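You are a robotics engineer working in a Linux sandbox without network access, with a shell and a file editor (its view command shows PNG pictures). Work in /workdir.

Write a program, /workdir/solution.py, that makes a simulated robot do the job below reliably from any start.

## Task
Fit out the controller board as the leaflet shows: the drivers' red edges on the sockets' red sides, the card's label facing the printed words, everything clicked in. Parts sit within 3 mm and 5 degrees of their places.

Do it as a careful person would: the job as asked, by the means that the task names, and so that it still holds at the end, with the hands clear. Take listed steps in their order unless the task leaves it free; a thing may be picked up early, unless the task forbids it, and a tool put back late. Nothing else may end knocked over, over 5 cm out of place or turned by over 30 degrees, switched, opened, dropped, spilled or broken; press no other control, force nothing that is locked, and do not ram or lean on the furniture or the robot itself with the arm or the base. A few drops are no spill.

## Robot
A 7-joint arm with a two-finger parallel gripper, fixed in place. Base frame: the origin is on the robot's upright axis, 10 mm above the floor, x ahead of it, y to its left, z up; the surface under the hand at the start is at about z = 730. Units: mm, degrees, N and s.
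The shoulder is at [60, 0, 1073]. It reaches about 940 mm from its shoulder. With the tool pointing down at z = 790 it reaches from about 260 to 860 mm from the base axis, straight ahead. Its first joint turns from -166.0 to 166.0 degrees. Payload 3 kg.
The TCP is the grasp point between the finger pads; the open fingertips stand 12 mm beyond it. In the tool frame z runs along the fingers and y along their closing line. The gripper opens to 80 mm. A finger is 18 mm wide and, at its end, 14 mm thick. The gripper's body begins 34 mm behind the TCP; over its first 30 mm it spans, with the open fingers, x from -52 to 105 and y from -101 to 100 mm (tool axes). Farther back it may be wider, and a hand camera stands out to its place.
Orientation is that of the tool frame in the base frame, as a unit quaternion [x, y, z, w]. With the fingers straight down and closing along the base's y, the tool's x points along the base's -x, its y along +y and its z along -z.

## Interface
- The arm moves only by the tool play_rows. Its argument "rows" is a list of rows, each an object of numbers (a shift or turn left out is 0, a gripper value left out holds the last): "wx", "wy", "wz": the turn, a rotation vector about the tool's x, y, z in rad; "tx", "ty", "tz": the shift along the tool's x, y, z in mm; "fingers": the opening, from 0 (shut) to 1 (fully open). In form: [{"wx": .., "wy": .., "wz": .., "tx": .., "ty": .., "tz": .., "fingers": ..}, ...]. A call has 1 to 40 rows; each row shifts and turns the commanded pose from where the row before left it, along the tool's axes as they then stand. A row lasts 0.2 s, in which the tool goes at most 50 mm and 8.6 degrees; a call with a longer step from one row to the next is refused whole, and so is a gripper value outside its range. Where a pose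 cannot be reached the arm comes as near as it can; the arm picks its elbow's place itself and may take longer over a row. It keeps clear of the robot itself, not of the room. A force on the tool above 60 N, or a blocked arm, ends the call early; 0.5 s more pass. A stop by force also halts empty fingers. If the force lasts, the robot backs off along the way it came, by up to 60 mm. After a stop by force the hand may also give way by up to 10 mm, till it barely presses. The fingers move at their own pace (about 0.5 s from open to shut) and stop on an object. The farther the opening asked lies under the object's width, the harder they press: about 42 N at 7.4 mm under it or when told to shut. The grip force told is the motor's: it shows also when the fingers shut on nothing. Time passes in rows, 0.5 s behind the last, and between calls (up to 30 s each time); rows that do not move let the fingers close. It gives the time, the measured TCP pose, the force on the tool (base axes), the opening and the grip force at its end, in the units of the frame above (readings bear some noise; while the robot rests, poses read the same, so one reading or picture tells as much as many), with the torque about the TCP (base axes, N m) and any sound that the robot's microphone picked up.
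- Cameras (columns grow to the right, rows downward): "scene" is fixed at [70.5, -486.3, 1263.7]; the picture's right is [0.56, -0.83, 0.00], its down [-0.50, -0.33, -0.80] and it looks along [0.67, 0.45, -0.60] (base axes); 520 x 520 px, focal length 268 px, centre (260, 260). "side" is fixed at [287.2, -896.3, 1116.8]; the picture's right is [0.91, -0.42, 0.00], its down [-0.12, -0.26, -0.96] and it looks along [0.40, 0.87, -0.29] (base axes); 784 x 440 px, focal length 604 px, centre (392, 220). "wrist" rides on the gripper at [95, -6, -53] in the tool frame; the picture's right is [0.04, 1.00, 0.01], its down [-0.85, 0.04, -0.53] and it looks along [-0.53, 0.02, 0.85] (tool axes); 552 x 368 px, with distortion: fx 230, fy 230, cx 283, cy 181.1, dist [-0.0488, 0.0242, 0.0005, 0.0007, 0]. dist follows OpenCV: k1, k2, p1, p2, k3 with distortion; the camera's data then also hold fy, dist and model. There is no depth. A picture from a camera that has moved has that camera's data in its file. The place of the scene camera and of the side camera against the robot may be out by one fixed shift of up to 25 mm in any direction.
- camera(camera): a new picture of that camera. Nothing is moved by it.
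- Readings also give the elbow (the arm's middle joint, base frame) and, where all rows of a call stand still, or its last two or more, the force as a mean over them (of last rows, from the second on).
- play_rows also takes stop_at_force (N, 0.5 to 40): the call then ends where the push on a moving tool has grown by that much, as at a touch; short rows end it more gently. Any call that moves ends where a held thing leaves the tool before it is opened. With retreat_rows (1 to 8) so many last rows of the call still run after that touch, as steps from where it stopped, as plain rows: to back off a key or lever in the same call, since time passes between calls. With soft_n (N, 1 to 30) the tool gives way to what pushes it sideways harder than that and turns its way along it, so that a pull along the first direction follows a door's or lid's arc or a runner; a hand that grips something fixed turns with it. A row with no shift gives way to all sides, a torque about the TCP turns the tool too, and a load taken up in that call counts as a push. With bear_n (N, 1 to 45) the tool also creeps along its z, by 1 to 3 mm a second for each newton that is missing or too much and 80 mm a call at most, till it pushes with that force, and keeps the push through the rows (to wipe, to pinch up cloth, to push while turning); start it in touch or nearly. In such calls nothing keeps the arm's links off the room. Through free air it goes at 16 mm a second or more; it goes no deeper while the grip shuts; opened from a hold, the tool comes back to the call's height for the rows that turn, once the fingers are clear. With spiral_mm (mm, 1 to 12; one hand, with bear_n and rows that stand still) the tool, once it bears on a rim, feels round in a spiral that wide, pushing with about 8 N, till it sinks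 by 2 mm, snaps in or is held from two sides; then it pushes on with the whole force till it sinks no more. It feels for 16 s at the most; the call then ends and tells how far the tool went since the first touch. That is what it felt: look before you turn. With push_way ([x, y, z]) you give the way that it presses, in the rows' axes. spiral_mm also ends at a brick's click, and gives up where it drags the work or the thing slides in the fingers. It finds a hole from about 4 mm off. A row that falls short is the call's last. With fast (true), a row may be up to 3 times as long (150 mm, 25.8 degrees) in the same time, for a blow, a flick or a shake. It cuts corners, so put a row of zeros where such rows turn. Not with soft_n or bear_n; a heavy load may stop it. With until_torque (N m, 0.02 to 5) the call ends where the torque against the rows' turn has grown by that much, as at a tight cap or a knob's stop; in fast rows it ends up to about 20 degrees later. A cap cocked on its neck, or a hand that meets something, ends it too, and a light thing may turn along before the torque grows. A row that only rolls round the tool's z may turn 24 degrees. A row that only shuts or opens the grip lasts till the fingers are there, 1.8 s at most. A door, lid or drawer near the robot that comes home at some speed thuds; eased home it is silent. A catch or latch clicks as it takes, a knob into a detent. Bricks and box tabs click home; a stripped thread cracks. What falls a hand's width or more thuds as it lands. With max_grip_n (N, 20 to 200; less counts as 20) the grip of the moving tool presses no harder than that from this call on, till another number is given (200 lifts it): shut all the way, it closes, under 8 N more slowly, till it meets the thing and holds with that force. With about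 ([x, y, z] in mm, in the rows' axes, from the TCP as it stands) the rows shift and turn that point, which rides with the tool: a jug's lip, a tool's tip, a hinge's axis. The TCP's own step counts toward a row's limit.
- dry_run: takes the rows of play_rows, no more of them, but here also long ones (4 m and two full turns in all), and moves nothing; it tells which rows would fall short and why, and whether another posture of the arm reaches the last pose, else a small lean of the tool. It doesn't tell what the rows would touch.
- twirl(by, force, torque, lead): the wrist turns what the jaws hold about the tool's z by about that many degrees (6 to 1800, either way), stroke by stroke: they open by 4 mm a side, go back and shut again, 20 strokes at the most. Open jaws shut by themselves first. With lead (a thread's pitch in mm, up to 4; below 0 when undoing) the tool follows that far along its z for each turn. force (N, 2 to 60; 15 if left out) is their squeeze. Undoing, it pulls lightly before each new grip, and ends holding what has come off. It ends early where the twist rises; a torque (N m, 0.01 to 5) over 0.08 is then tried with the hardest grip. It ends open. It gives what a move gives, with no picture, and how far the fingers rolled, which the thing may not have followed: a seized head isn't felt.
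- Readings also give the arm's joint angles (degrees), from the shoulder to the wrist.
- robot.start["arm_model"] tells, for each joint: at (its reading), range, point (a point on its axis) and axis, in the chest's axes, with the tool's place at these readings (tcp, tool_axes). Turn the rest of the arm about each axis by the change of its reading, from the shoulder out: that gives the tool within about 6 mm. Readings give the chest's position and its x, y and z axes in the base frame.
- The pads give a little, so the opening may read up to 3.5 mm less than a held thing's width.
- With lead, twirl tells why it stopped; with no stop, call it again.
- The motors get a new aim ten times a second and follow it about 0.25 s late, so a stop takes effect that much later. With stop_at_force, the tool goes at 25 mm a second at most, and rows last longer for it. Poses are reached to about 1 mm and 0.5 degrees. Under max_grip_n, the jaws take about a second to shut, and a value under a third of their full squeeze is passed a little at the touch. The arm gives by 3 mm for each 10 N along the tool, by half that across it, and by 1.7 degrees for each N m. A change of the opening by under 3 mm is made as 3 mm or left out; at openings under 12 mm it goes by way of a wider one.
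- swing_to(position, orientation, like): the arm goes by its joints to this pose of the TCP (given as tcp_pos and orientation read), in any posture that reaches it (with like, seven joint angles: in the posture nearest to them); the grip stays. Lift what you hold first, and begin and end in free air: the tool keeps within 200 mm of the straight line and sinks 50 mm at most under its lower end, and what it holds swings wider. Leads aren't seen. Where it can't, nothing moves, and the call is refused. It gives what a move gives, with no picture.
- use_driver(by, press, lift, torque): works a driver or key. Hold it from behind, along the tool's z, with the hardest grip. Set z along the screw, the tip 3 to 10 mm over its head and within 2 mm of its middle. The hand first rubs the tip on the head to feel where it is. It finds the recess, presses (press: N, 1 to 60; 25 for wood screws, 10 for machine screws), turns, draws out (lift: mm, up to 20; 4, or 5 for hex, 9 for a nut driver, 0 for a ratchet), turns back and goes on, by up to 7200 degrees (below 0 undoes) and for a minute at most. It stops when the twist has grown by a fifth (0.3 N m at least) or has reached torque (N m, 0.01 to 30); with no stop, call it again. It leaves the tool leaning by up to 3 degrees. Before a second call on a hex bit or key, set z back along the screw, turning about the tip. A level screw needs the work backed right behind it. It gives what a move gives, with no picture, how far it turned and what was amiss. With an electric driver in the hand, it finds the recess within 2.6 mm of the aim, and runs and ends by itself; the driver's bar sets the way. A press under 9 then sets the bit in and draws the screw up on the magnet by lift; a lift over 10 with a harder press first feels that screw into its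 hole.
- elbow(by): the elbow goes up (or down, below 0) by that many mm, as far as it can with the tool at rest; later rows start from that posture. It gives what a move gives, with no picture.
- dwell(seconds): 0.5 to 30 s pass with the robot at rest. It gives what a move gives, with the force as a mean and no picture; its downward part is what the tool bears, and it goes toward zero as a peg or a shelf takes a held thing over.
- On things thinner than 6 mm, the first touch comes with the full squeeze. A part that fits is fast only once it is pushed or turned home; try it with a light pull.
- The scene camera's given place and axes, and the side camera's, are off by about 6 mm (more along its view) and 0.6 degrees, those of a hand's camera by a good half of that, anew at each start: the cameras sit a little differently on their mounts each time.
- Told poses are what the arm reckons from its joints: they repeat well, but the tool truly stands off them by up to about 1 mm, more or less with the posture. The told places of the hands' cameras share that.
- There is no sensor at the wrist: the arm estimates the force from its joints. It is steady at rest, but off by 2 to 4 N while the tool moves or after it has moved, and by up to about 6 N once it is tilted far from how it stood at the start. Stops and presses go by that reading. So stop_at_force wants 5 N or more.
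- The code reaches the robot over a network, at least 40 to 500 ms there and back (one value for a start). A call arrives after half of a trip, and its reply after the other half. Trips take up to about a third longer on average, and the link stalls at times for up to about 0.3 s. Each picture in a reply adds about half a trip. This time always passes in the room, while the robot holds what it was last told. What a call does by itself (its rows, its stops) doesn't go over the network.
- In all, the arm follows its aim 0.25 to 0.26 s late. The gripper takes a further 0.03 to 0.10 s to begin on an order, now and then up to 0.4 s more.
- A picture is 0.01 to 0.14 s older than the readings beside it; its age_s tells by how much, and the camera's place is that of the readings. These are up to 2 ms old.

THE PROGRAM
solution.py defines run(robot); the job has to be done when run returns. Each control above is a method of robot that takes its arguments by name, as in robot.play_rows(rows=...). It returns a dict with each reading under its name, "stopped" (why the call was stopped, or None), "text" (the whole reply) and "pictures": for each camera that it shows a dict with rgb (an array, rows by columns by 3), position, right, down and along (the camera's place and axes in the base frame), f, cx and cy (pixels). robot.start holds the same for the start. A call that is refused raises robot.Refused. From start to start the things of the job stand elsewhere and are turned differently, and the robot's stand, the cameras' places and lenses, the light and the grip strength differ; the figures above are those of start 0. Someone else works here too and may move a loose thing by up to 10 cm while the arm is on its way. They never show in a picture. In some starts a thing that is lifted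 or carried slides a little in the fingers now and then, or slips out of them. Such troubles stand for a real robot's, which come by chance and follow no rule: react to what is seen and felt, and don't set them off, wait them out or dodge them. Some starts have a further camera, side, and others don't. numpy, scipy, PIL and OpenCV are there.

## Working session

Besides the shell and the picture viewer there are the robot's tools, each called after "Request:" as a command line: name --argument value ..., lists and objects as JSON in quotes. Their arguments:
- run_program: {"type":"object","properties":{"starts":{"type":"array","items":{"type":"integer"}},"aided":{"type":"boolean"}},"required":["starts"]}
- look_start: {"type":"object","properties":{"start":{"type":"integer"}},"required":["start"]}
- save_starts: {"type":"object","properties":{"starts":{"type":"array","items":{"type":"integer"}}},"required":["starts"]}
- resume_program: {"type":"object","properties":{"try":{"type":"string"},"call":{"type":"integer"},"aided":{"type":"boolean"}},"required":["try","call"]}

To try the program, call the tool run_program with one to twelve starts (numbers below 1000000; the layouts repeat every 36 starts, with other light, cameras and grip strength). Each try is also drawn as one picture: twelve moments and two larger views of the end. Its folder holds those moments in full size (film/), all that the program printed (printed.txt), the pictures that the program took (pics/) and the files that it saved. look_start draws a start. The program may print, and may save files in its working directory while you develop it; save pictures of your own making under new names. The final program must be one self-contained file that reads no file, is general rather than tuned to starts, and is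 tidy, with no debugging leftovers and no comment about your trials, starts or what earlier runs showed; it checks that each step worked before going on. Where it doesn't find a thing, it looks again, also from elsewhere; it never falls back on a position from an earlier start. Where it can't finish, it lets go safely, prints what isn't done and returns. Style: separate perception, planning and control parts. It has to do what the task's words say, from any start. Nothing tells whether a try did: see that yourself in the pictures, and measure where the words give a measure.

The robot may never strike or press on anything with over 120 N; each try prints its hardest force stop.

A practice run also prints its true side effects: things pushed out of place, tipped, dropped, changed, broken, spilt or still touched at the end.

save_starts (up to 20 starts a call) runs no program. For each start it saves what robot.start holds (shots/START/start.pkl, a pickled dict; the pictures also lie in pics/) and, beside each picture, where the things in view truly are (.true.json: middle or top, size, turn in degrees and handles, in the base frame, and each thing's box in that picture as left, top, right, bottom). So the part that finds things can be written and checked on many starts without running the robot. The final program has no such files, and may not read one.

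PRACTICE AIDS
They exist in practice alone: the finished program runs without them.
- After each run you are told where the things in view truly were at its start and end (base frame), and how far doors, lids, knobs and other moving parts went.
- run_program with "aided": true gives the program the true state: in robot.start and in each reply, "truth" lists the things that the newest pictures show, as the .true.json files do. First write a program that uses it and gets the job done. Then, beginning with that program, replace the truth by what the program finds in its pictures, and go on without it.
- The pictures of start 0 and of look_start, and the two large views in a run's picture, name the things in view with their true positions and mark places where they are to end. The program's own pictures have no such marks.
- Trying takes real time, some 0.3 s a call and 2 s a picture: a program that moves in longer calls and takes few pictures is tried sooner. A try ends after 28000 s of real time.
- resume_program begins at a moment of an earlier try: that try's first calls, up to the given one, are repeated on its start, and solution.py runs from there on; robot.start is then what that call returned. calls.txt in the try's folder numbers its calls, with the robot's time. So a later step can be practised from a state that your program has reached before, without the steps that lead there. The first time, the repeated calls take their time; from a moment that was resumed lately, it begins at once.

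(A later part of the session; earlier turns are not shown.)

```bash
cd /workdir; cat src/30_parts.py src/35_world.py
```

```text
# ======================================================================================
# Perception: colours and parts
# ======================================================================================

# Hue with its half width, then the ranges of saturation and of brightness against the wood.
SHADES = {
    "red": (3, 14, 0.4, 1, 0, 9), "orange": (21.5, 11.5, 0.52, 1, 0, 9), "yellow": (48, 8, 0.52, 1, 0, 9),
    "gold": (40, 12, 0.35, 1, 0, 9), "blue": (220, 12, 0.45, 1, 0, 9), "navy": (252, 34, 0.2, 1, 0, 0.9),
    "teal": (183, 15, 0.32, 1, 0.45, 9), "pcb": (140, 25, 0.25, 1, 0, 0.8), "white": (0, 180, 0, 0.16, 0.5, 9),
    "steel": (0, 180, 0, 0.18, 0.28, 9), "grey": (0, 180, 0, 0.15, 0.15, 1.1), "black": (0, 180, 0, 0.3, 0, 0.42),
    "label": (0, 180, 0, 0.2, 0.3, 9),
}


def within(value, low, high, softness):
    return np.exp(-0.5 * (np.maximum(np.maximum(low - value, value - high), 0) / softness) ** 2)


class Palette:
    """The colours of the bare surfaces as this camera shows them under this light."""

    def __init__(self, views, kit, scale):
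        def colour(xs, ys, z):
            points = apply(kit, scale * np.array(list(itertools.product(xs, ys, [z]))))
            rgb = np.vstack([view.rgb[view.pixel(view.project(points[view.sees(points)]))] for view in views]) + 1
            return np.median(rgb / rgb.mean(1, keepdims=True), axis=0) * np.median(rgb.mean(1))

        grey = colour(range(-100, 101, 10), (-62, 62), 4.9)
        self.balance = np.float32(grey.mean() / grey * [0.99, 0.99, 1.02])
        floors = {"wood": colour(range(-280, 281, 10), (-78, 120), 0),
                  "mat": colour(range(-150, 50, 10), (-130, -170), -9),
                  "table": colour(range(-340, -100, 10), (150, 180), -9),
                  "pcb": colour(range(-80, 81, 5), (-15, 3), 9.4)}
        self.floors = {name: self.hsv(rgb[None, None])[:, 0, 0] for name, rgb in floors.items()}

    def hsv(self, rgb):
        return np.moveaxis(cv2.cvtColor(np.float32(rgb) * self.balance, cv2.COLOR_RGB2HSV), -1, 0)


class Evidence:
    """For each pixel of a view: how well a material fits it, against what is known to lie there."""

    def __init__(self, view, world, known, cell):
        self.hue, self.saturation, value = world.palette.hsv(view.rgb)
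        self.noise = 2 / (value + 5)
        fits = {name: self.tinted(hue, 0, 0.8 * saturation, 1.12 * saturation)
                for name, (hue, saturation, _) in world.palette.floors.items()}
        fits["wood"] *= view.cover(world.kit.pose, world.kit.shape.boxes[:1], 4)
        fits["pcb"] *= view.cover(world.board.pose, world.board.shape.boxes[:1], 4)
        albedo = np.array([floor[2] for floor in world.palette.floors.values()])[np.argmax(list(fits.values()), 0)]
        light = np.where(view.clear, value / albedo, np.median(value / albedo))
        light = cv2.medianBlur(np.uint8(np.clip(128 * light, 4, 255)), 2 * int(22 / cell) + 1) / np.float32(128)
        self.brightness = value / (light * world.palette.floors["wood"][2])
        fits["table"] *= ~view.cover(world.kit.pose, world.kit.shape.boxes[:1], -2)
        self.floor = np.max([fit * within(value / (light * world.palette.floors[name][2]), 0.6, 1.5, 0.1)
                             for name, fit in fits.items()], 0)
        self.open, self.taken, self.cache = view.clear.copy(), np.zeros_like(value), {}
        for thing in known:
            for material in set(thing.shape.materials) - {"wood", "pcb"}:
                mask = view.cover(thing.pose, thing.shape.boxes[[m == material for m in thing.shape.materials]], 1.0)
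                if material is None:
                    self.open &= ~mask
                elif mask.any():
                    self.taken = np.maximum(self.taken, mask * self.fit(material))

    def tinted(self, hue, spread, pale, full):
        apart = np.radians(np.maximum(np.abs(wrap(self.hue - np.float32(hue))) - spread, 0))
        return (within(self.saturation * np.cos(apart), pale, full, 0.04 + self.noise)
                * within(self.saturation * np.sin(apart), 0, 0, 0.03 + self.noise))

    def fit(self, material):
        if material not in self.cache:
            *tint, dark, bright = SHADES[material]
            fit = self.tinted(*tint) * within(self.brightness, dark, bright, 0.08)
            self.cache[material] = np.maximum(fit, 0.55 * self.fit("black")) if material == "navy" else fit
        return self.cache[material]

    def strange(self):
        return self.open * (1 - np.maximum(self.floor, self.taken))

    def of(self, material):
        """From -1, the bare floor, to 1, this material and nothing known."""
        fit, explained = self.fit(material), np.maximum(self.floor, self.taken)
        vote = (fit - explained - 0.4 * (1 - fit) * (1 - explained)) * (1 - 0.6 * self.taken) * self.open
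        return np.float32(0.15 + 0.3 * vote if material == "gold" else vote) * self.open


class PoseScore:
    """How well a shape at many poses near a point covers its colours in some views."""

    def __init__(self, views, world, known, shape, point):
        self.shape, self.point, self.cell = shape, point, max(0.55, shape.radius / 70)
        near = [(thing.pose, thing.boxes_near(point, shape.radius + 35)) for thing in known]
        self.near = [(T, boxes) for T, boxes in near if len(boxes)]
        self.cuts = [view.cut_out(point, shape.radius + 20, self.cell) for view in views]
        self.evidence = [Evidence(cut, world, known, self.cell) for cut in self.cuts]
        self.sharp = [[evidence.of(material) for material in shape.skin.materials] for evidence in self.evidence]
        self.blur(0.5)

    def blur(self, pixels):
        self.maps = [np.array([cv2.GaussianBlur(image, (0, 0), pixels) for image in images]) for images in self.sharp]

    def __call__(self, rots, middles, unhidden=itertools.repeat(True)):
        """The area that fits less the area that does not, and the whole area shown, for each pose."""
        skin, score, area = self.shape.skin, 0, 0
        points = np.float32(skin.points - self.shape.middle).T
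        for cut, maps, free in zip(self.cuts, self.maps, unhidden):
            sight, size = cut.eye - middles, maps.shape[1]
            side = np.float32(unit(np.einsum("ni,nij->nj", sight, rots)))
            weight = np.maximum(side @ skin.areas.T, 0) * skin.shows[(side @ skin.SIDES.T).argmax(1)] * free
            q = (np.float32(cut.pose[:3, :3].T @ rots).reshape(-1, 3) @ points).reshape(len(rots), 3, -1)
            q -= np.float32(sight @ cut.pose[:3, :3])[..., None]
            uv = np.clip(q[:, :2] * (np.float32(cut.focal[0]) / q[:, 2:]) + size / 2, 0, size - 1).astype(np.int32)
            votes = maps.ravel()[(np.int32(skin.material) * size + uv[:, 1]) * size + uv[:, 0]]
            nearness = ((cut.eye - self.point) ** 2).sum() / (sight ** 2).sum(1) / len(self.cuts)
            score, area = score + nearness * (weight * votes).sum(1), area + nearness * weight.sum(1)
        return score, area

    def unhidden(self, T):
        """For each view, the patches of the skin that no known thing hides."""
        points = apply(T, self.shape.skin.points)
        return [~hidden(points, cut.eye, self.near, 1.2) for cut in self.cuts]

    def at(self, T):
        score, area = self(T[None, :3, :3], apply(T, self.shape.middle)[None], self.unhidden(T))
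        return score[0], max(area[0], 30)

    def pattern(self, T):
        """How alike the pattern of colours on the shape's skin is to the drawing's, from -1 to 1."""
        skin, sums = self.shape.skin, np.zeros(3)
        drawn = hues([COLOURS[material] for material in skin.materials])[skin.material] * [1, 1, 4]
        for cut, free in zip(self.cuts, self.unhidden(T)):
            side = unit(apply(inverse(T), cut.eye) - self.shape.middle)
            pixel = cut.pixel(cut.project(apply(T, skin.points)))
            shows = skin.shows[(skin.SIDES @ side).argmax()] * cut.clear[pixel] * free
            weight = np.maximum(skin.areas @ side, 0) * shows + 1e-9
            a, b = (tones - np.average(tones, 0, weight) for tones in (drawn, hues(cut.rgb[pixel]) * [1, 1, 4]))
            sums += [weight @ product.sum(1) for product in (a * b, a * a + 0.01, b * b + 0.01)]
        return sums[0] / np.sqrt(sums[1] * sums[2])

    def spill(self, T, colour):
        """How much of a colour shows just outside the shape's outline."""
        rings = [cut.cover(T, self.shape.boxes, 5) & ~cut.cover(T, self.shape.boxes, 1.5) for cut in self.cuts]
        k = self.shape.skin.materials.index(colour)
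        return sum((maps[k][ring] > 0.5).sum() for maps, ring in zip(self.sharp, rings)) / (np.sum(rings) + 1)

    def climb(self, rots, middles, stages):
        """Random steps uphill from many poses, fewer and finer stage by stage. Gives poses, the best first."""
        dice = np.random.default_rng(0)
        for keep, tries, mm, degrees, blur, rounds in stages:
            self.blur(blur)
            scores = np.concatenate([self(rots[i:i + 400], middles[i:i + 400])[0] for i in range(0, len(rots), 400)])
            best = distinct(rots, middles, scores, keep)
            rots, middles = rots[best], middles[best]
            for _ in range(rounds):
                steps = dice.normal(size=(len(rots), tries, 6))
                steps *= dice.uniform(0, 1, (len(rots), tries, 2)).repeat(3, -1)
                steps[:, 0] = 0
                turned = Rotation.from_rotvec(np.radians(degrees) * steps[..., 3:].reshape(-1, 3)).as_matrix()
                rots = turned @ rots.repeat(tries, 0)
                middles = (middles[:, None] + mm * steps[..., :3]).reshape(-1, 3)
                best = self(rots, middles)[0].reshape(-1, tries).argmax(1) + np.arange(0, len(rots), tries)
                rots, middles = rots[best], middles[best]
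        best = distinct(rots, middles, self(rots, middles)[0], len(rots))
        return [pose(rots[i], middles[i] - rots[i] @ self.shape.middle) for i in best]


def distinct(rots, middles, scores, count):
    """Indices of the best poses that are not alike."""
    left, chosen = np.argsort(-scores), []
    while len(left) and len(chosen) < count:
        chosen.append(left[0])
        alike = (rots[left] * rots[left[0]]).sum((1, 2)) > 1 + 2 * np.cos(np.radians(22))
        left = left[~(alike & (np.linalg.norm(middles[left] - middles[left[0]], axis=1) < 5))]
    return chosen


ALL_TURNS = Rotation.random(1500, random_state=0).as_matrix()
CLIMB = ((70, 10, 2.0, 14, 2.5, 3), (24, 16, 1.3, 9, 1.5, 4), (6, 40, 0.7, 5, 0.7, 5))


def lay(face, T=np.eye(4)):
    """T's orientation after the least turn that brings a face's outward normal straight down."""
    normal = T[:3, :3] @ face
    axis = np.cross(normal, -EZ)
    return turn(axis if np.linalg.norm(axis) > 1e-6 else EX, angle(normal, -EZ)) @ pose(T[:3, :3])


def rested(shape, T, face, floor):
    """The shape lying on a face on a level floor, its middle where it is at T."""
    flat = lay(face, T)
    at = apply(T, shape.middle) - apply(flat, shape.middle)
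    return shift(*at[:2], floor - apply(flat, shape.corners)[:, 2].min()) @ flat


def first_guesses(part, point, levels):
    """Turns and middles: the part turned any way with its main colour at the point, and resting near the point."""
    shape = part.shape
    key = shape.skin.points[shape.skin.material == shape.skin.materials.index(part.colour)].mean(0)
    rots, middles = list(ALL_TURNS), list(point + ALL_TURNS @ (shape.middle - key))
    for face, yaw in itertools.product(shape.rests, range(0, 360, 20)):
        rot = (turn(EZ, yaw) @ lay(face))[:3, :3]
        height = ((shape.corners - shape.middle) @ face).max()
        for x, y, level in itertools.product((-5, 0, 5), (-5, 0, 5), levels):
            rots.append(rot)
            middles.append((point[0] + x, point[1] + y, level + height))
    return np.array(rots), np.array(middles)


Sighting = collections.namedtuple("Sighting", "merit pose resting colour pattern edges")


class Finder:
    """Fits a part to some views of the place round a point."""

    def __init__(self, views, world, part, point):
        self.views, self.world, self.part, self.point, self.shape = views, world, part, point, part.shape
        self.score = PoseScore(views, world, world.known(part), part.shape, point)

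    def search(self):
        """The likeliest of all poses."""
        levels = self.world.levels(self.part)
        poses = self.score.climb(*first_guesses(self.part, self.point, levels), CLIMB)
        best, area = self.score.at(poses[0])
        guesses = [(T, True) for T in self.world.slots(self.part)
                   if np.linalg.norm(apply(T, self.shape.middle) - self.point) < 15]
        for T in (T for T in poses if self.score.at(T)[0] > best - 0.2 * area):
            guesses.append((T, False))
            low = apply(T, self.shape.corners)[:, 2].min()
            for face, floor, way in itertools.product(self.shape.rests, levels, BOTH_WAYS):
                if angle(T[:3, :3] @ face, -EZ) < 32 and abs(low - floor) < 7:
                    middle = apply(T, self.shape.middle)
                    flat = rested(self.shape, shift(middle) @ way @ shift(-middle) @ T, face, floor)
                    new = not any(resting and np.less(gap(flat @ twin, U), (1.2, 8)).all()
                                  for U, resting in guesses for twin in self.part.ways)
                    if new and (way is not HALF_TURN or self.score.at(flat)[0] > best - 0.4 * area):
                        guesses.append((flat, True))
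        return max((self.refine(T, resting, area) for T, resting in guesses), key=lambda sighting: sighting.merit)

    def refine(self, T, resting, area=None, loyalty=0.0):
        """Fit the edges from a pose and rate the result. The other way round is taken if it fits better by loyalty."""
        score, area = self.score, area or self.score.at(T)[1]
        sigma = (2, 2, 0.15, 0.2, 0.2, 6) if resting else (2, 2, 2, 8, 8, 6)
        for reaches in ((4, 3), (2.5, 2, 1.5)):
            if len(self.part.ways) == 1:
                T = max(T, T @ HALF_TURN,
                        key=lambda U: score.at(U)[0] / area + 0.5 * score.pattern(U) + loyalty * (U is T))
            T, edges = fit_edges(self.views, self.shape, T, reaches, sigma, others=score.near)
        hull = apply(T, np.vstack([self.shape.corners, self.shape.skin.points]))
        air = min([hull[:, 2].min() - self.world.table]
                  + [box_distance(apply(inverse(U), hull), boxes).min() for U, boxes in score.near])
        slotted = angle(T[:3, 2], EZ) < 20 and any(gap(T, slot)[0] < 7 for slot in self.world.slots(self.part))
        adrift = -3 if slotted else np.clip(abs(air) - 0.8, 0, 6)
        colour, pattern = score.at(T)[0] / area, score.pattern(T)
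        merit = colour + 0.5 * pattern + edges + 0.1 * resting - 0.07 * adrift - 1.5 * score.spill(T, self.part.colour)
        return Sighting(merit, T, resting, colour, pattern, edges)


def find_hold(views, world, part, hold):
    """How a part sits in the fingers, from views while holding it: as before, unless a slide fits clearly better."""
    middle = apply(hold, part.shape.middle)
    slides = floor_grid((4, 8), 1).reshape(-1, 3)[:, [0, 2, 1]] + 8 * EZ
    merits = -0.015 * np.linalg.norm(slides * [3, 0, 0.7], axis=1)
    for view in views:
        score = PoseScore([view], world, world.known(part), part.shape, apply(view.tool, middle + 4 * EZ))
        rots = np.tile((view.tool @ hold)[:3, :3], (len(slides), 1, 1))
        area = max(score.at(view.tool @ hold)[1], 80)
        merits += score(rots, apply(view.tool, middle + slides))[0] / area / len(views)

    def rating(k):
        in_hand = [view.in_tool_frame() for view in views]
        sigma = (0.2, 0.2, 0.2, 0.3, 0.6, 0.3)
        return merits[k] + fit_edges(in_hand, part.shape, shift(slides[k]) @ hold, (2.5, 2, 1.5), sigma)[1]

    best, still = merits.argmax(), np.abs(slides).sum(1).argmin()
    slid = np.linalg.norm(slides[best]) > 1.5 and rating(best) > rating(still) + 0.05
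    return shift(slides[best]) @ hold if slid else hold


def find_leaflet(views, kit, table):
    """The pose of the leaflet behind the kit: where its eight pictures show as dark patches."""
    cell = 7
    sheet = floor_grid((210, 120), cell) + [0, 130, 0]
    template = np.float32(np.any([(np.abs(sheet[..., :2] - (x, y)) < (w / 2, h / 2)).all(-1)
                                  for x, y, w, h in LEAFLET_PICTURES], 0))
    template -= template.mean()
    strip = floor_grid((650, 120), cell) + [0, 130, 0]
    inks = []
    for view in views:
        grey = view.rgb.mean(-1) + 5
        paper = cv2.morphologyEx(grey, cv2.MORPH_CLOSE, np.ones((61, 61), np.uint8))
        inks.append(np.float32((np.clip(1 - grey / paper, 0, 0.3) - 0.12) * view.clear))
    best = (-np.inf, None)
    for y, yaw in itertools.product(range(125, 330, 5), range(-21, 22, 2)):
        foot = kit @ shift(100, y, table - kit[2, 3]) @ turn(EZ, yaw)
        points = apply(foot @ turn(EX, LEAFLET_SLOPE), strip)
        likeness = cv2.matchTemplate(sum(view.sample(view.project(points), ink) for view, ink in zip(views, inks)),
                                     template, cv2.TM_CCORR)[0]
        if likeness.max() > best[0]:
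            best = (likeness.max(), foot @ shift(cell * (likeness.argmax() - len(likeness) // 2), 0, 0))
    return best[1]


def best_views(views, point, count):
    """Near views of a point from different sides."""
    left, chosen = [view for view in views if view.sees(point + 12 * sphere_points(8)).mean() > 0.7], []

    def worth(view):
        apart = min([35] + [angle(view.eye - point, other.eye - point) for other in chosen])
        return apart / np.linalg.norm(view.eye - point) ** 2

    while left and len(chosen) < count:
        chosen.append(max(left, key=worth))
        left.remove(chosen[-1])
    return chosen


class World:
    """What is known of the things on the table."""

    def __init__(self, views, kit, scale):
        self.scale, self.table = scale, kit[2, 3] - 9 * scale
        self.palette = Palette(views, kit, scale)
        self.kit = Thing(Shape(draw_kit(), scale, 2.5), kit)
        self.board = Thing(Shape(draw_controller(), scale, 2.0), kit)
        self.leaflet, self.heaps = Thing(Shape(draw_leaflet(), 1.0, 50), find_leaflet(views[:2], kit, self.table)), None
        self.parts, self.seats = list_kit(scale)
        for seat in self.seats[:len(DRIVER_SOCKETS)]:
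            seat.home = seat.home @ turn(EZ, 90 + 90 * red_side(views, self, seat))

    def known(self, *but):
        things = (self.kit, self.board, self.leaflet, self.heaps, *self.parts)
        return [thing for thing in things if thing and thing.pose is not None and thing not in but]

    def loose(self, *but):
        return [part for part in self.parts if part.pose is not None and not part.seated and part not in but]

    def levels(self, part):
        """Heights at which a part's foot may rest: on the table, on the wood, in or on its holder."""
        return [self.table + self.scale * z for z in (0, 9, *{"fan": [18.7], "fuse": [10.5]}.get(part.kind, []))]

    def stands(self, kind):
        """Poses of a part in the kit's holders for its kind."""
        places = {"fuse": FUSE_STANDS, "card": [CARD_STAND]}.get(kind, [])
        return [self.kit.pose @ shift(self.scale * np.array(at)) for at in places]

    def home(self, seat):
        return self.board.pose @ seat.home

    def slots(self, part):
        """Poses of a part in the holders and the free seats that take it."""
        homes = [self.home(seat) for seat in self.seats if seat.shape is part.shape and not seat.part]
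        return self.stands(part.kind) + homes

    def in_seat(self, part, seat):
        """Whether a part stands in or on a seat the right way round, home or not."""
        return any(np.less(gap(part.pose @ way, self.home(seat)), (seat.depth + 1, 20)).all() for way in part.ways)

    def beyond(self, thing, point):
        """How far a point lies outside the ground plan of the kit or the controller; below 0 it lies inside."""
        local, (low, high) = apply(inverse(thing.pose), point), thing.shape.boxes[0]
        return np.maximum(low - local, local - high)[:2].max()

    def move_kit(self, T):
        """Slide the kit over the table to the place and heading of T, with the parts on it."""
        T = shift(*T[:2, 3], self.kit.pose[2, 3]) @ turn(EZ, heading(T[:3, 0]))
        for part in self.parts:
            if part.pose is not None and self.beyond(self.kit, part.middle) < 0:
                part.pose = T @ inverse(self.kit.pose) @ part.pose
        self.kit.pose = self.board.pose = T

    def follow(self, views, point):
        """Follow a slide of the kit, with all that lies on it, by its edges round a point. Tells whether they show."""
        parts = [(part.pose, part.shape.boxes) for part in self.parts if part.pose is not None]
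        near, far = (self.board, self.kit) if self.beyond(self.board, point) < 10 else (self.kit, self.board)
        for leeway in (8, 24):
            slide, score = find_slide(views, (near, far), point, leeway, parts)
            T, share = fit_edges(views, near.shape, slide @ near.pose, (2.5, 1.5), (1, 1, 0.01, 0.001, 0.001, 0.3),
                                 others=[(slide @ far.pose, far.shape.boxes), *parts])
            if score > 0.06 and share > 0.35:
                self.move_kit(T)
                return True
        return False


class Survey:
    """Where, seen from many views, colours show that nothing known accounts for."""
    GRID = 4

    def __init__(self, views, world, colours, around=None, half=(600, 330)):
        self.views, self.world = views, world
        middle = 0 if around is None else apply(inverse(world.kit.pose), around) * [1, 1, 0]
        self.floor = floor_grid(half, self.GRID) + middle
        self.points = apply(world.kit.pose, self.floor + np.arange(-6, 37, 6)[:, None, None, None] * EZ)
        self.layers, self.pixels, self.weights = [], [], []
        for view in views:
            evidence = Evidence(view, world, world.known(), (view.eye[2] - world.table) / view.focal[0])
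            layers = {colour: np.maximum(evidence.of(colour), 0) ** 2 for colour in colours}
            layers[None] = evidence.strange()
            self.layers.append({key: cv2.GaussianBlur(np.uint8(255 * layer), (0, 0), 2)[::2, ::2].copy()
                                for key, layer in layers.items()})
            shown = evidence.open[::2, ::2]
            pixels = [np.ravel_multi_index(np.array(view.pixel(view.project(level))) // 2, shown.shape)
                      for level in self.points]
            nearness = np.float16([1e4 / ((level - view.eye) ** 2).sum(-1) for level in self.points])
            self.pixels.append(np.array(pixels, np.min_scalar_type(shown.size)))
            self.weights.append(nearness * shown.flat[self.pixels[-1]])

    def votes(self, colour):
        votes, total = np.float32(0), np.float32(0.05)
        for layers, pixels, weight in zip(self.layers, self.pixels, map(np.float32, self.weights)):
            votes, total = votes + weight * layers[colour].ravel()[pixels], total + weight
        return votes / (255 * total)

    def strike_out(self, thing):
        for view, layers in zip(self.views, self.layers) if thing.pose is not None else ():
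            mask = view.cover(thing.pose, thing.shape.boxes, 7)[::2, ::2]
            for layer in layers.values():
                layer[mask] = 0

    def places(self, part, count):
        """The points where a part's colour shows most."""
        votes = self.votes(part.colour)
        flat = votes.max(0)
        labels, _ = ndimage.label(flat > 0.3)
        too_large = (np.bincount(labels.ravel())[labels] > 16 * (part.shape.radius / self.GRID) ** 2) & (labels > 0)
        flat = flat * ~ndimage.binary_dilation(too_large, iterations=2)
        flat = ndimage.gaussian_filter(flat, 11 if part.kind == "fan" else 0.7)
        peaks = map(tuple, np.argwhere((flat == ndimage.maximum_filter(flat, 7)) & (flat > 0.015)))
        points = (self.points[3 if part.kind == "fan" else votes[:, row, column].argmax(), row, column]
                  for row, column in sorted(peaks, key=lambda at: -flat[at]))
        return list(itertools.islice((point for point in points if len(best_views(self.views, point, 2)) > 1), count))

    def sight(self, part, count):
        """The best fit of a part at the places where its colour shows most, or None."""
        sightings = []
        for point in self.places(part, count):
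            sightings.append(Finder(best_views(self.views, point, 4), self.world, part, point).search())
            if sightings[-1].merit > LEAST_MERIT[part.kind] + 0.2:
                break
        return max(sightings, key=lambda sighting: sighting.merit, default=None)

    def heaps(self):
        """Large unknown things, such as a cloth, as steps that rise toward their middle."""
        labels, _ = ndimage.label(ndimage.binary_opening(self.votes(None)[0] > 0.6, iterations=2))
        large = ndimage.binary_fill_holes((labels > 0) & (np.bincount(labels.ravel())[labels] * self.GRID ** 2 > 2500))
        inside, blocks = ndimage.distance_transform_edt(ndimage.binary_dilation(large, iterations=2)) * self.GRID, []
        for (depth, height), row in itertools.product(((0, 30), (14, 60), (30, 90)), range(0, len(inside), 3)):
            for (run,) in ndimage.find_objects(ndimage.label(inside[row] > depth)[0]):
                low, high = self.floor[row, run.start], self.floor[row, run.stop - 1]
                blocks.append((None, np.array([low - [2, 6, 9], high + [2, 6, height - 9]])))
        return Thing(Shape((blocks, []), 1.0), self.world.kit.pose) if blocks else Thing(None)


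SEARCH_ORDER = ("teal", "blue", "orange", "navy", "red", "yellow")
LEAST_MERIT = {"driver": 0.95, "fuse": 1.05, "card": 0.9, "plug": 1.2, "fan": 1.0}


def red_side(views, world, seat):
    """-1 or 1: the side of a driver's socket, along the controller's x, that is red."""
    def redness(side):
        strip = world.scale * np.array([(side * 3, y, -2.5) for y in (-6, 0, 6)])
        points = apply(world.board.pose, seat.home[:3, 3] + strip)
        colours = np.vstack([view.rgb[view.pixel(view.project(points[view.sees(points)]))] for view in views])
        return hues(colours)[:, 0].mean()

    return max((-1, 1), key=redness)


def colour_misses(views, world, part):
    """Whether the views show bare floor where a part is thought to be."""
    views = [view for view in views
             if view.sees(part.middle + 15 * sphere_points(8)).all() and np.linalg.norm(view.eye - part.middle) < 300]
    if not views:
        return False
    score, area = PoseScore(views, world, world.known(part), part.shape, part.middle).at(part.pose)
    return score < -0.3 * area


def board_came_along(before, after, world, part, hold):
    """Whether the controller has moved with the hand between two views while a part was held."""
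    points = apply(world.board.pose, world.scale * (floor_grid((86, 46), 1) + 9.4 * EZ))
    free = before.clear & ~before.cover(before.tool @ hold, part.shape.boxes, 3)
    shown = free[before.pixel(before.project(points))] & free[after.pixel(after.project(points))]
    misfit_still, misfit_moved = (
        np.abs(after.sample(after.project(now)) - before.sample(before.project(points)))[shown].sum()
        for now in (points, apply(after.tool @ inverse(before.tool), points)))
    return misfit_still > 0.7 * misfit_moved
```

```bash
cd /workdir; cat src/40_arm_model.py src/60_arm.py; cat dev/hooks.py; cat dev/hts2.py
```

```text
# ======================================================================================
# Planning: the arm's reach and the hand's ways
# ======================================================================================

DOWN = pose(np.diag([-1.0, 1.0, -1.0]))


def hand(at, yaw, tilt=0.0):
    """The tool pointing down, turned by yaw; a tilt above 0 lowers its camera side."""
    return shift(at) @ turn(EZ, yaw) @ DOWN @ turn(EY, -tilt)


def eye_at(eye, yaw, tilt, bracket):
    """The tool pose that has the camera, which sits at bracket in the tool frame, at a point."""
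    return hand(eye, yaw, tilt) @ shift(-bracket)


def raised(T, by):
    return shift(0, 0, by) @ T


def hand_yaw(T):
    """The tool's yaw, counted the way round that the last joint allows."""
    middle = heading(T[:3, 3]) + 45
    return middle + wrap(heading(T[:3, 1]) - 90 - middle)


def between(A, B, step=40.0, degrees=8.0):
    """Poses on the straight way from A to B, without A."""
    yaw_a, yaw_b = hand_yaw(A), hand_yaw(B)
    lean_a, lean_b = (turn(EZ, -yaw_a) @ A)[:3, :3], (turn(EZ, -yaw_b) @ B)[:3, :3]
    lean, way = rotvec(lean_a.T @ lean_b), B[:3, 3] - A[:3, 3]
    swing = np.linalg.norm(np.degrees(lean_a @ lean) + EZ * (yaw_b - yaw_a))
    count = max(1, int(np.ceil(max(np.linalg.norm(way) / step, swing / degrees))))
    shares = np.arange(1, count + 1) / count
    rots = [turn(EZ, yaw_a + f * (yaw_b - yaw_a))[:3, :3] @ lean_a @ cv2.Rodrigues(f * lean)[0] for f in shares]
    return [pose(rot, A[:3, 3] + f * way) for rot, f in zip(rots, shares)]


class Kinematics:
    """The arm's joints and links, from the model that the robot gives."""

    def __init__(self, start):
        model = start["arm_model"]
        chest = pose(np.transpose(start["chest axes"]), start["chest position"])
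        self.rest, self.limits = np.array(model["at"], float), np.array(model["range"], float)
        self.points, self.axes = apply(chest, model["point"]), unit(model["axis"]) @ chest[:3, :3].T
        self.tool = chest @ pose(Rotation.from_matrix(np.transpose(model["tool_axes"])).as_matrix(), model["tcp"])

    def forward(self, joints):
        """The tool's pose, and a point on each joint's axis with that axis."""
        rot, at = np.eye(3), np.zeros(3)
        points, axes = [], []
        for point, axis, change in zip(self.points, self.axes, np.radians(joints - self.rest)):
            points.append(rot @ point + at)
            axes.append(rot @ axis)
            rot = rot @ cv2.Rodrigues(axis * change)[0]
            at = points[-1] - rot @ point
        return pose(rot, at) @ self.tool, np.array(points), np.array(axes)

    def forearm(self, joints):
        """Points that enclose the forearm with room to spare; its end bulges to one side."""
        _, points, axes = self.forward(joints)
        along, aside = unit(points[3] - points[5]), axes[5]
        centres = points[5] + np.dot([(0, 0), (0, 70), (120, 0), (120, 55), (240, 0)], [along, aside])
        return (centres[:, None] + 80 * sphere_points(60)).reshape(-1, 3)

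    def room(self, joints):
        """How far the joints are from their ends at least."""
        return min((joints - self.limits[:, 0]).min(), (self.limits[:, 1] - joints).min())

    def stretch(self, T):
        """The least distance of the wrist from the shoulder for a tool pose, as a share of the arm's length."""
        way = T[..., :3, 3] - 207 * T[..., :3, 2] - self.points[1]
        along = (way * T[..., :3, 2]).sum(-1)
        return np.hypot(along, np.sqrt(np.maximum((way ** 2).sum(-1) - along ** 2, 0)) - 88) / 719

    def shortfall(self, joints, T):
        """What is missing to a tool pose, and how each joint moves the tool; 300 mm count as one radian."""
        now, points, axes = self.forward(joints)
        error = np.r_[(T[:3, 3] - now[:3, 3]) / 300, cv2.Rodrigues(T[:3, :3] @ now[:3, :3].T)[0][:, 0]]
        return error, np.c_[np.cross(axes, now[:3, 3] - points) / 300, axes].T

    def checked(self, joints, T, room):
        there = np.less(gap(self.forward(joints)[0], T), (1.5, 0.5)).all()
        return joints if there and self.room(joints) > room else None

    def posture(self, T):
        """Joint angles for a tool pose with the elbow up and room to the joints' limits, or None."""
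        if self.stretch(T) > 0.985:
            return None
        way = heading(T[:3, 3] - 207 * T[:3, 2] - self.points[0])
        joints = np.array([way, 25, 0, 105, 0, 50, way - hand_yaw(T)])
        pull = np.array([0, 0, 3e-3, 0, 2e-4, 0, 0])
        for ease in (1,) * 9 + (0.1, 0.01, 0.0, 0.0):
            error, slopes = self.shortfall(joints, T)
            step = np.linalg.solve(slopes.T @ slopes + np.diag(ease * (pull + 0.005) + 1e-5),
                                   slopes.T @ error - ease * pull * np.radians(joints))
            joints = joints + np.degrees(step) * min(1, 0.6 / (np.abs(step).max() + 1e-9))
        return self.checked(joints, T, 8)

    def follow(self, joints, T):
        """The joint angles that a row to a pose close by leads to, or None if it would fall short."""
        free = np.ones(len(joints), bool)
        for _ in range(5):
            error, slopes = self.shortfall(joints, T)
            slopes = slopes * free
            wanted = joints + np.degrees(slopes.T @ np.linalg.solve(slopes @ slopes.T + 5e-4 * np.eye(6), error))
            joints = np.clip(wanted, *(self.limits + [3, -3]).T)
            free &= joints == wanted
        return self.checked(joints, T, 0)


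# ======================================================================================
# Control: the arm
# ======================================================================================

class Trouble(Exception):
    """A step did not go as planned."""


class Arm:
    """Plays rows and keeps track of the pose that the arm is aiming at."""

    def __init__(self, robot):
        self.robot = robot
        self.mount, self.clicked, self.knocks = np.eye(4), False, 0
        self.note(robot.start)
        self.aim = self.tool

    def note(self, reply):
        self.tool = pose(Rotation.from_quat(reply["orientation"]).as_matrix(), reply["tcp_pos"])
        self.force, self.joints = np.array(reply["wrist_force"]), np.array(reply["joint angles"])
        self.width, self.stopped, self.text = reply["width"], reply.get("stopped"), reply.get("text", "")
        for line in self.text.splitlines():
            for sound in re.findall("snap|click|pop", line) if line.startswith("heard") else ():
                self.clicked = sound != "pop"

    def play(self, poses, opening=None, **options):
        """Go through the poses, a row each. Tells whether the arm got through them unstopped."""
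        steps = [inverse(A) @ B for A, B in zip([self.aim, *poses], poses)]
        rows = [dict(zip(("tx", "ty", "tz", "wx", "wy", "wz"), map(float, (*D[:3, 3], *rotvec(D))))) for D in steps]
        if opening is not None:
            rows[0]["fingers"] = float(np.clip(opening / 80, 0, 1))
        for first in range(0, len(rows), 40):
            self.note(self.robot.play_rows(rows=rows[first:first + 40], **options))
            self.aim = poses[first:first + 40][-1]
            if self.stopped or "out of reach" in self.text and np.greater(gap(self.aim, self.tool), 2).any():
                self.aim = self.tool
                if "left the tool" in self.text:
                    raise Trouble("the part slipped out")
                return False
        return True

    def through(self, *goals, step=40.0):
        poses = [self.aim]
        for goal in goals:
            poses += between(poses[-1], goal, step)
        return poses[1:]

    def move(self, *goals, step=40.0, opening=None):
        """Move through free air; the measured pose then corrects the belief about the aim."""
        if not self.play(self.through(*goals, step=step), opening):
            self.knocks += "passed its limit" in self.text
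            if self.knocks > 2:
                raise RuntimeError("the arm keeps running into something")
            raise Trouble(self.stopped or "a pose was out of reach")
        off = inverse(self.aim) @ self.tool
        distance, degrees = gap(self.aim, self.tool)
        self.aim = self.aim @ twist((0.5 if distance < 2 and degrees < 1 else 1) * np.r_[off[:3, 3], rotvec(off)])

    def swing(self, goal, joints):
        """Go by the joints to a pose, in a given posture. If that is refused, rise a little instead."""
        try:
            self.note(self.robot.swing_to(position=goal[:3, 3].tolist(), like=joints.tolist(),
                                          orientation=Rotation.from_matrix(goal[:3, :3]).as_quat().tolist()))
        except self.robot.Refused:
            self.back_off()
            return False
        self.aim = self.tool if self.stopped else goal
        if self.stopped:
            raise Trouble(self.stopped)
        return True

    def settle(self, goal):
        """Go to a pose close by and work off what is left of the error."""
        for _ in range(3):
            self.move(goal, step=10)
            if gap(self.tool, goal)[0] < 0.3:
                break

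    def above(self, goal):
        return self.tool[2, 3] - goal[2, 3]

    def lower(self, goal, step, force):
        """Go to a pose, or till something is touched. Gives how far above the pose the tool then is."""
        self.play(self.through(goal, step=step), stop_at_force=force)
        return self.above(goal)

    def creep(self, goal):
        """Go the last bit down to a pose without leaning on what is met. Gives how far above it the tool then is."""
        for T in self.through(goal, step=3.1):
            if not self.play(self.through(T, step=1.1)) or self.above(T) > 1.3:
                self.ease()
                break
        return self.above(goal)

    def press(self, rest, force, lowest):
        """Press down, giving way sideways, up to a force or a lowest height. After a click, a light push ends it."""
        for _ in range(30):
            push = self.force - rest
            if push[2] > (min(force, 15) if self.clicked else force) or self.tool[2, 3] < lowest:
                break
            give = np.clip(0.012 * push[2], 0.03, 0.13) * push[:2]
            if not self.play(self.through(shift(*give, -1.8) @ self.aim, step=0.6)):
                break

    def touch(self, goal):
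        """Go down toward a pose till the tool bears lightly on something. Gives how far above the pose it then is."""
        rest = self.force
        self.lower(goal, 0.9, 6)
        self.press(rest, 5, goal[2, 3] - 1)
        return self.above(goal)

    def ease(self):
        """Stop pressing."""
        self.play(self.through(self.tool, step=6))

    def back_off(self):
        with contextlib.suppress(Trouble):
            self.move(raised(self.aim, 20), step=10)

    def grip(self, opening, **options):
        self.play([self.aim], opening, **options)

    def look(self):
        return View(self.robot.camera(camera="wrist")["pictures"]["wrist"], self.tool, self.width, self.mount)


# ---------------- development hooks
import pickle,time,traceback
np.set_printoptions(precision=1,suppress=True,linewidth=200)
_LOG=open('log.txt','w'); _D=dict(views=[],events=[]); _J=[None]; _T=[0.0]; _TRUTH={}; _N=[0]; _print=print; _SHORT=[]
def log(*a): _print(f'[{_N[0]} {_T[0]:.0f}s]',*a,file=_LOG,flush=True)
def print(*a): log('PRINT',*a); _SHORT.append(' '.join(map(str,a))[:140])
def _tilt(T): return np.degrees(np.arctan2(-T[2,0],-T[2,2]))
def _loc(p): return apply(inverse(_J[0].world.kit.pose),p)
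def _name(p): return p.kind+('' if p.kind in('driver','card','fan') else p.colour[0] if p.kind=='fuse' else '4' if p.shape.radius>17 else '2')
def _true(part,T):
    m=apply(T,part.shape.middle); L=[t for t in _TRUTH.get('now',[]) if {'fan':'bracket'}.get(part.kind,part.kind) in t['name']]
    if not L: return ''
    t=min(L,key=lambda t:np.linalg.norm(m-t['centre'])); return f"TRUE off {m-t['centre']} tilt {t.get('tilt')}"
def _state():
    w=_J[0].world
    return dict(kit=w.kit.pose,board=w.board.pose,leaflet=w.leaflet.pose,heaps=w.heaps and w.heaps.shape and (w.heaps.shape.boxes,w.heaps.pose),parts=[(p.pose,p.resting,p.seated) for p in w.parts],seats=[s.part and w.parts.index(s.part) for s in w.seats])
def _wrap(cls,name):
    old=getattr(cls,name) if cls else globals()[name]
    def deco(f):
        new=lambda *a,**k:f(old,*a,**k)
        setattr(cls,name,new) if cls else globals().__setitem__(name,new)
    return deco
class _R:
    def __init__(s,r): s.r=r; s.start=r.start; s.Refused=r.Refused
    def __getattr__(s,n):
        def call(**k):
            o=getattr(s.r,n)(**k); _N[0]+=1
            if n=='camera':
                if o.get('truth') is not None: _TRUTH['now']=o['truth']
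                _TRUTH['pic']=o['pictures']['wrist']
            else:
                _T[0]=o['t']; ex=[l[:120] for l in o['text'].split('\n') if l.startswith(('heard','stopped')) or 'reach' in l or 'leant' in l or 'slid' in l or 'left' in l]
                if ex: log('   ',n,ex,'F',o['wrist_force'],'w',o['width'],'q',np.int32(o['joint angles']))
            if _N[0]>1500 or sum('again' in x for x in _SHORT)>9: raise _Abort()
            return o
        return call
@_wrap(Arm,'look')
def _(old,s):
    v=old(s); v.i=len(_D['views']); p=dict(_TRUTH['pic']); p['rgb']=cv2.imencode('.png',p['rgb'])[1]
    _D['views'].append(dict(picture=p,tool=s.tool,width=s.width,truth=_TRUTH.get('now'),call=_N[0])); return v
def _sig(f,S,what):
    log(' ',what,_name(f.part),'ev',len(_D['events']),'v',[v.i for v in f.views],'at',_loc(apply(S.pose,f.shape.middle)),'tilt %.0f m %.2f c %.2f p %.2f e %.2f'%(angle(S.pose[:3,2],EZ),S.merit,S.colour,S.pattern,S.edges),'rest' if S.resting else 'free',_true(f.part,S.pose))
    _D['events'].append(dict(what=what,part=f.world.parts.index(f.part),views=[v.i for v in f.views],point=f.point,pose=S.pose,merit=S.merit,state=_state()))
@_wrap(Finder,'search')
def _(old,f): S=old(f); _sig(f,S,'search'); return S
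@_wrap(Finder,'refine')
def _(old,f,T,r,area=None,**k):
    S=old(f,T,r,area,**k)
    if area is None: _sig(f,S,'refine'); log('     off',(inverse(T)@S.pose)[:3,3],'%.1f'%gap(T,S.pose)[1])
    return S
def _flip(views,world,part,hold):
    if len(part.ways)>1: return ''
    v=views[-1]; T=v.tool@hold; s=PoseScore([v],world,world.known(part),part.shape,apply(T,part.shape.middle)); a=s.at(T)[1]
    return 'flip %.2f %.2f'%((s.at(T)[0]-s.at(T@HALF_TURN)[0])/a,s.pattern(T)-s.pattern(T@HALF_TURN))
@_wrap(None,'find_hold')
def _(old,views,world,part,hold):
    S=old(views,world,part,hold)
    log('  hold',_name(part),'ev',len(_D['events']),'v',[v.i for v in views],'SLID' if S is not hold else '',(S-hold)[:3,3],_true(part,views[-1].tool@hold),_flip(views,world,part,S))
    _D['events'].append(dict(what='hold',part=world.parts.index(part),views=[v.i for v in views],hold=hold,pose=S,state=_state())); return S
@_wrap(World,'follow')
def _(old,w,views,point):
    T=w.kit.pose; r=old(w,views,point); D=w.kit.pose@inverse(T); log('  follow',[v.i for v in views],r,(apply(D,point)-point)[:2],'%.2f'%heading(D[:3,0])); return r
@_wrap(None,'find_slide')
def _(old,views,things,point,leeway,*a):
    r=old(views,things,point,leeway,*a)
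    if leeway<4: log('   board score %.3f'%r[1])
    return r
class _Abort(BaseException): pass
@_wrap(Planner,'plan')
def _(old,p,part,seat,*a,**k):
    t=time.time(); g,why=old(p,part,seat,*a,**k)
    log('  plan',_name(part),'ev',len(_D['events']),why,g and 'tilt %.0f yaw %.0f m %.2f bite %.2f w %.1f open %.1f'%(_tilt(g.tool),hand_yaw(g.tool),g.merit,g.bite,g.width,g.opening),'%.1fs'%(time.time()-t))
    _D['events'].append(dict(what='plan',part=p.world.parts.index(part),seat=seat and p.world.seats.index(seat),state=_state())); return g,why
@_wrap(Arm,'lower')
def _(old,a,goal,step,force):
    r=old(a,goal,step,force)
    if step<2 or a.stopped: log('    lower %.1f'%r,'xy',(a.tool-goal)[:2,3],'tilt %.0f'%_tilt(goal),'F',a.force)
    return r
@_wrap(Arm,'creep')
def _(old,a,goal):
    r=old(a,goal); log('    creep %.1f'%r,'xy',(a.tool-goal)[:2,3],'tilt %.0f'%_tilt(goal),'F',a.force); return r
@_wrap(Arm,'press')
def _(old,a,rest,force,lowest):
    r=old(a,rest,force,lowest); log('    press',force,a.clicked,'h %.1f'%(a.tool[2,3]-lowest-{5:2,48:3}.get(force,2.5)),'F',a.force-rest); return r
@_wrap(Arm,'grip')
def _(old,a,w,**k): old(a,w,**k); w or log('    grip',a.width)
@_wrap(Job,'go')
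def _(old,j,leg,o):
    r=old(j,leg,o); q=j.arm.joints; fz=j.kinematics.forearm(q)[:,2].min()-j.world.table
    _D.setdefault('legs',[]).append((len(leg.poses),q,leg.joints,fz,_N[0]))
    if not r or fz<25: log('    LEG',len(leg.poses),r,np.int32(q),np.int32(leg.joints),'fore %.0f'%fz)
    return r
@_wrap(Arm,'swing')
def _(old,a,*x):
    r=old(a,*x); r or log('    REFUSED swing'); return r
@_wrap(Job,'fit')
def _(old,j,seat): log('FIT',seat.name); return old(j,seat)
@_wrap(Job,'search')
def _(old,j,*a): log('SEARCH',[_name(p) for p in j.world.parts if p.pose is None]); a or _SHORT.append('search'); return old(j,*a)
@_wrap(Job,'__init__')
def _(old,j,r): _J[0]=j; old(j,r)
@_wrap(None,'run')
def _(old,robot):
    t=time.time(); c=time.process_time()
    try: old(_R(robot))
    except _Abort: _SHORT.append('ABORT')
    except Exception: log(traceback.format_exc()); _SHORT.append(traceback.format_exc()[-400:])
    j=_J[0]; w=j.world
    _D.update(mount=j.arm.mount,start={k:v for k,v in robot.start.items() if k!='pictures'},scale=w and w.scale,table=w and w.table,palette=w and vars(w.palette))
    pickle.dump(_D,open('data.pkl','wb'))
    _print(' | '.join(_SHORT).replace('; trying again.','').replace('; the commanded pose is now the measured one','').replace('the ','')[-400:],f'[sim {_T[0]:.0f}s real {time.time()-t:.0f}s cpu {time.process_time()-c:.0f}s calls {_N[0]} pics {len(_D["views"])} rss {__import__("resource").getrusage(0).ru_maxrss//1024}]')
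from ev import *
import re
for f in sorted(glob.glob('/workdir/runs/03[57]_start*/log.txt')+glob.glob('/workdir/runs/04*/log.txt')):
    t=open(f).read(); r=Run(f.split('/')[-2]); k=next(i for i,e in enumerate(r.events) if e['what']=='refine'); e,w,part,vs=r.ev(k)
    home=apply(w.home(w.seats[0]),part.shape.middle); z=min((x['centre'] for x in vs[-1].truth if 'driver' in x['name']),key=lambda c:np.linalg.norm(home-c))[2]
    first=re.search(r'lower (\S+) xy.*F (\[.*\])\n.*press 5 False h (\S+)',t)
    off=[float(x.split()[-1]) for x in re.findall(r'\]\s+off \[(.*)\]',t)][:5]
    print(f.split('start')[1].split('/')[0].ljust(4),'s %.3f rise %5.1f world-true %4.1f seen-world %4.1f'%(w.scale,float(first[3])-14,home[2]-z,np.mean(off)),re.findall(r'limit at (\d+)',t) or '')
```

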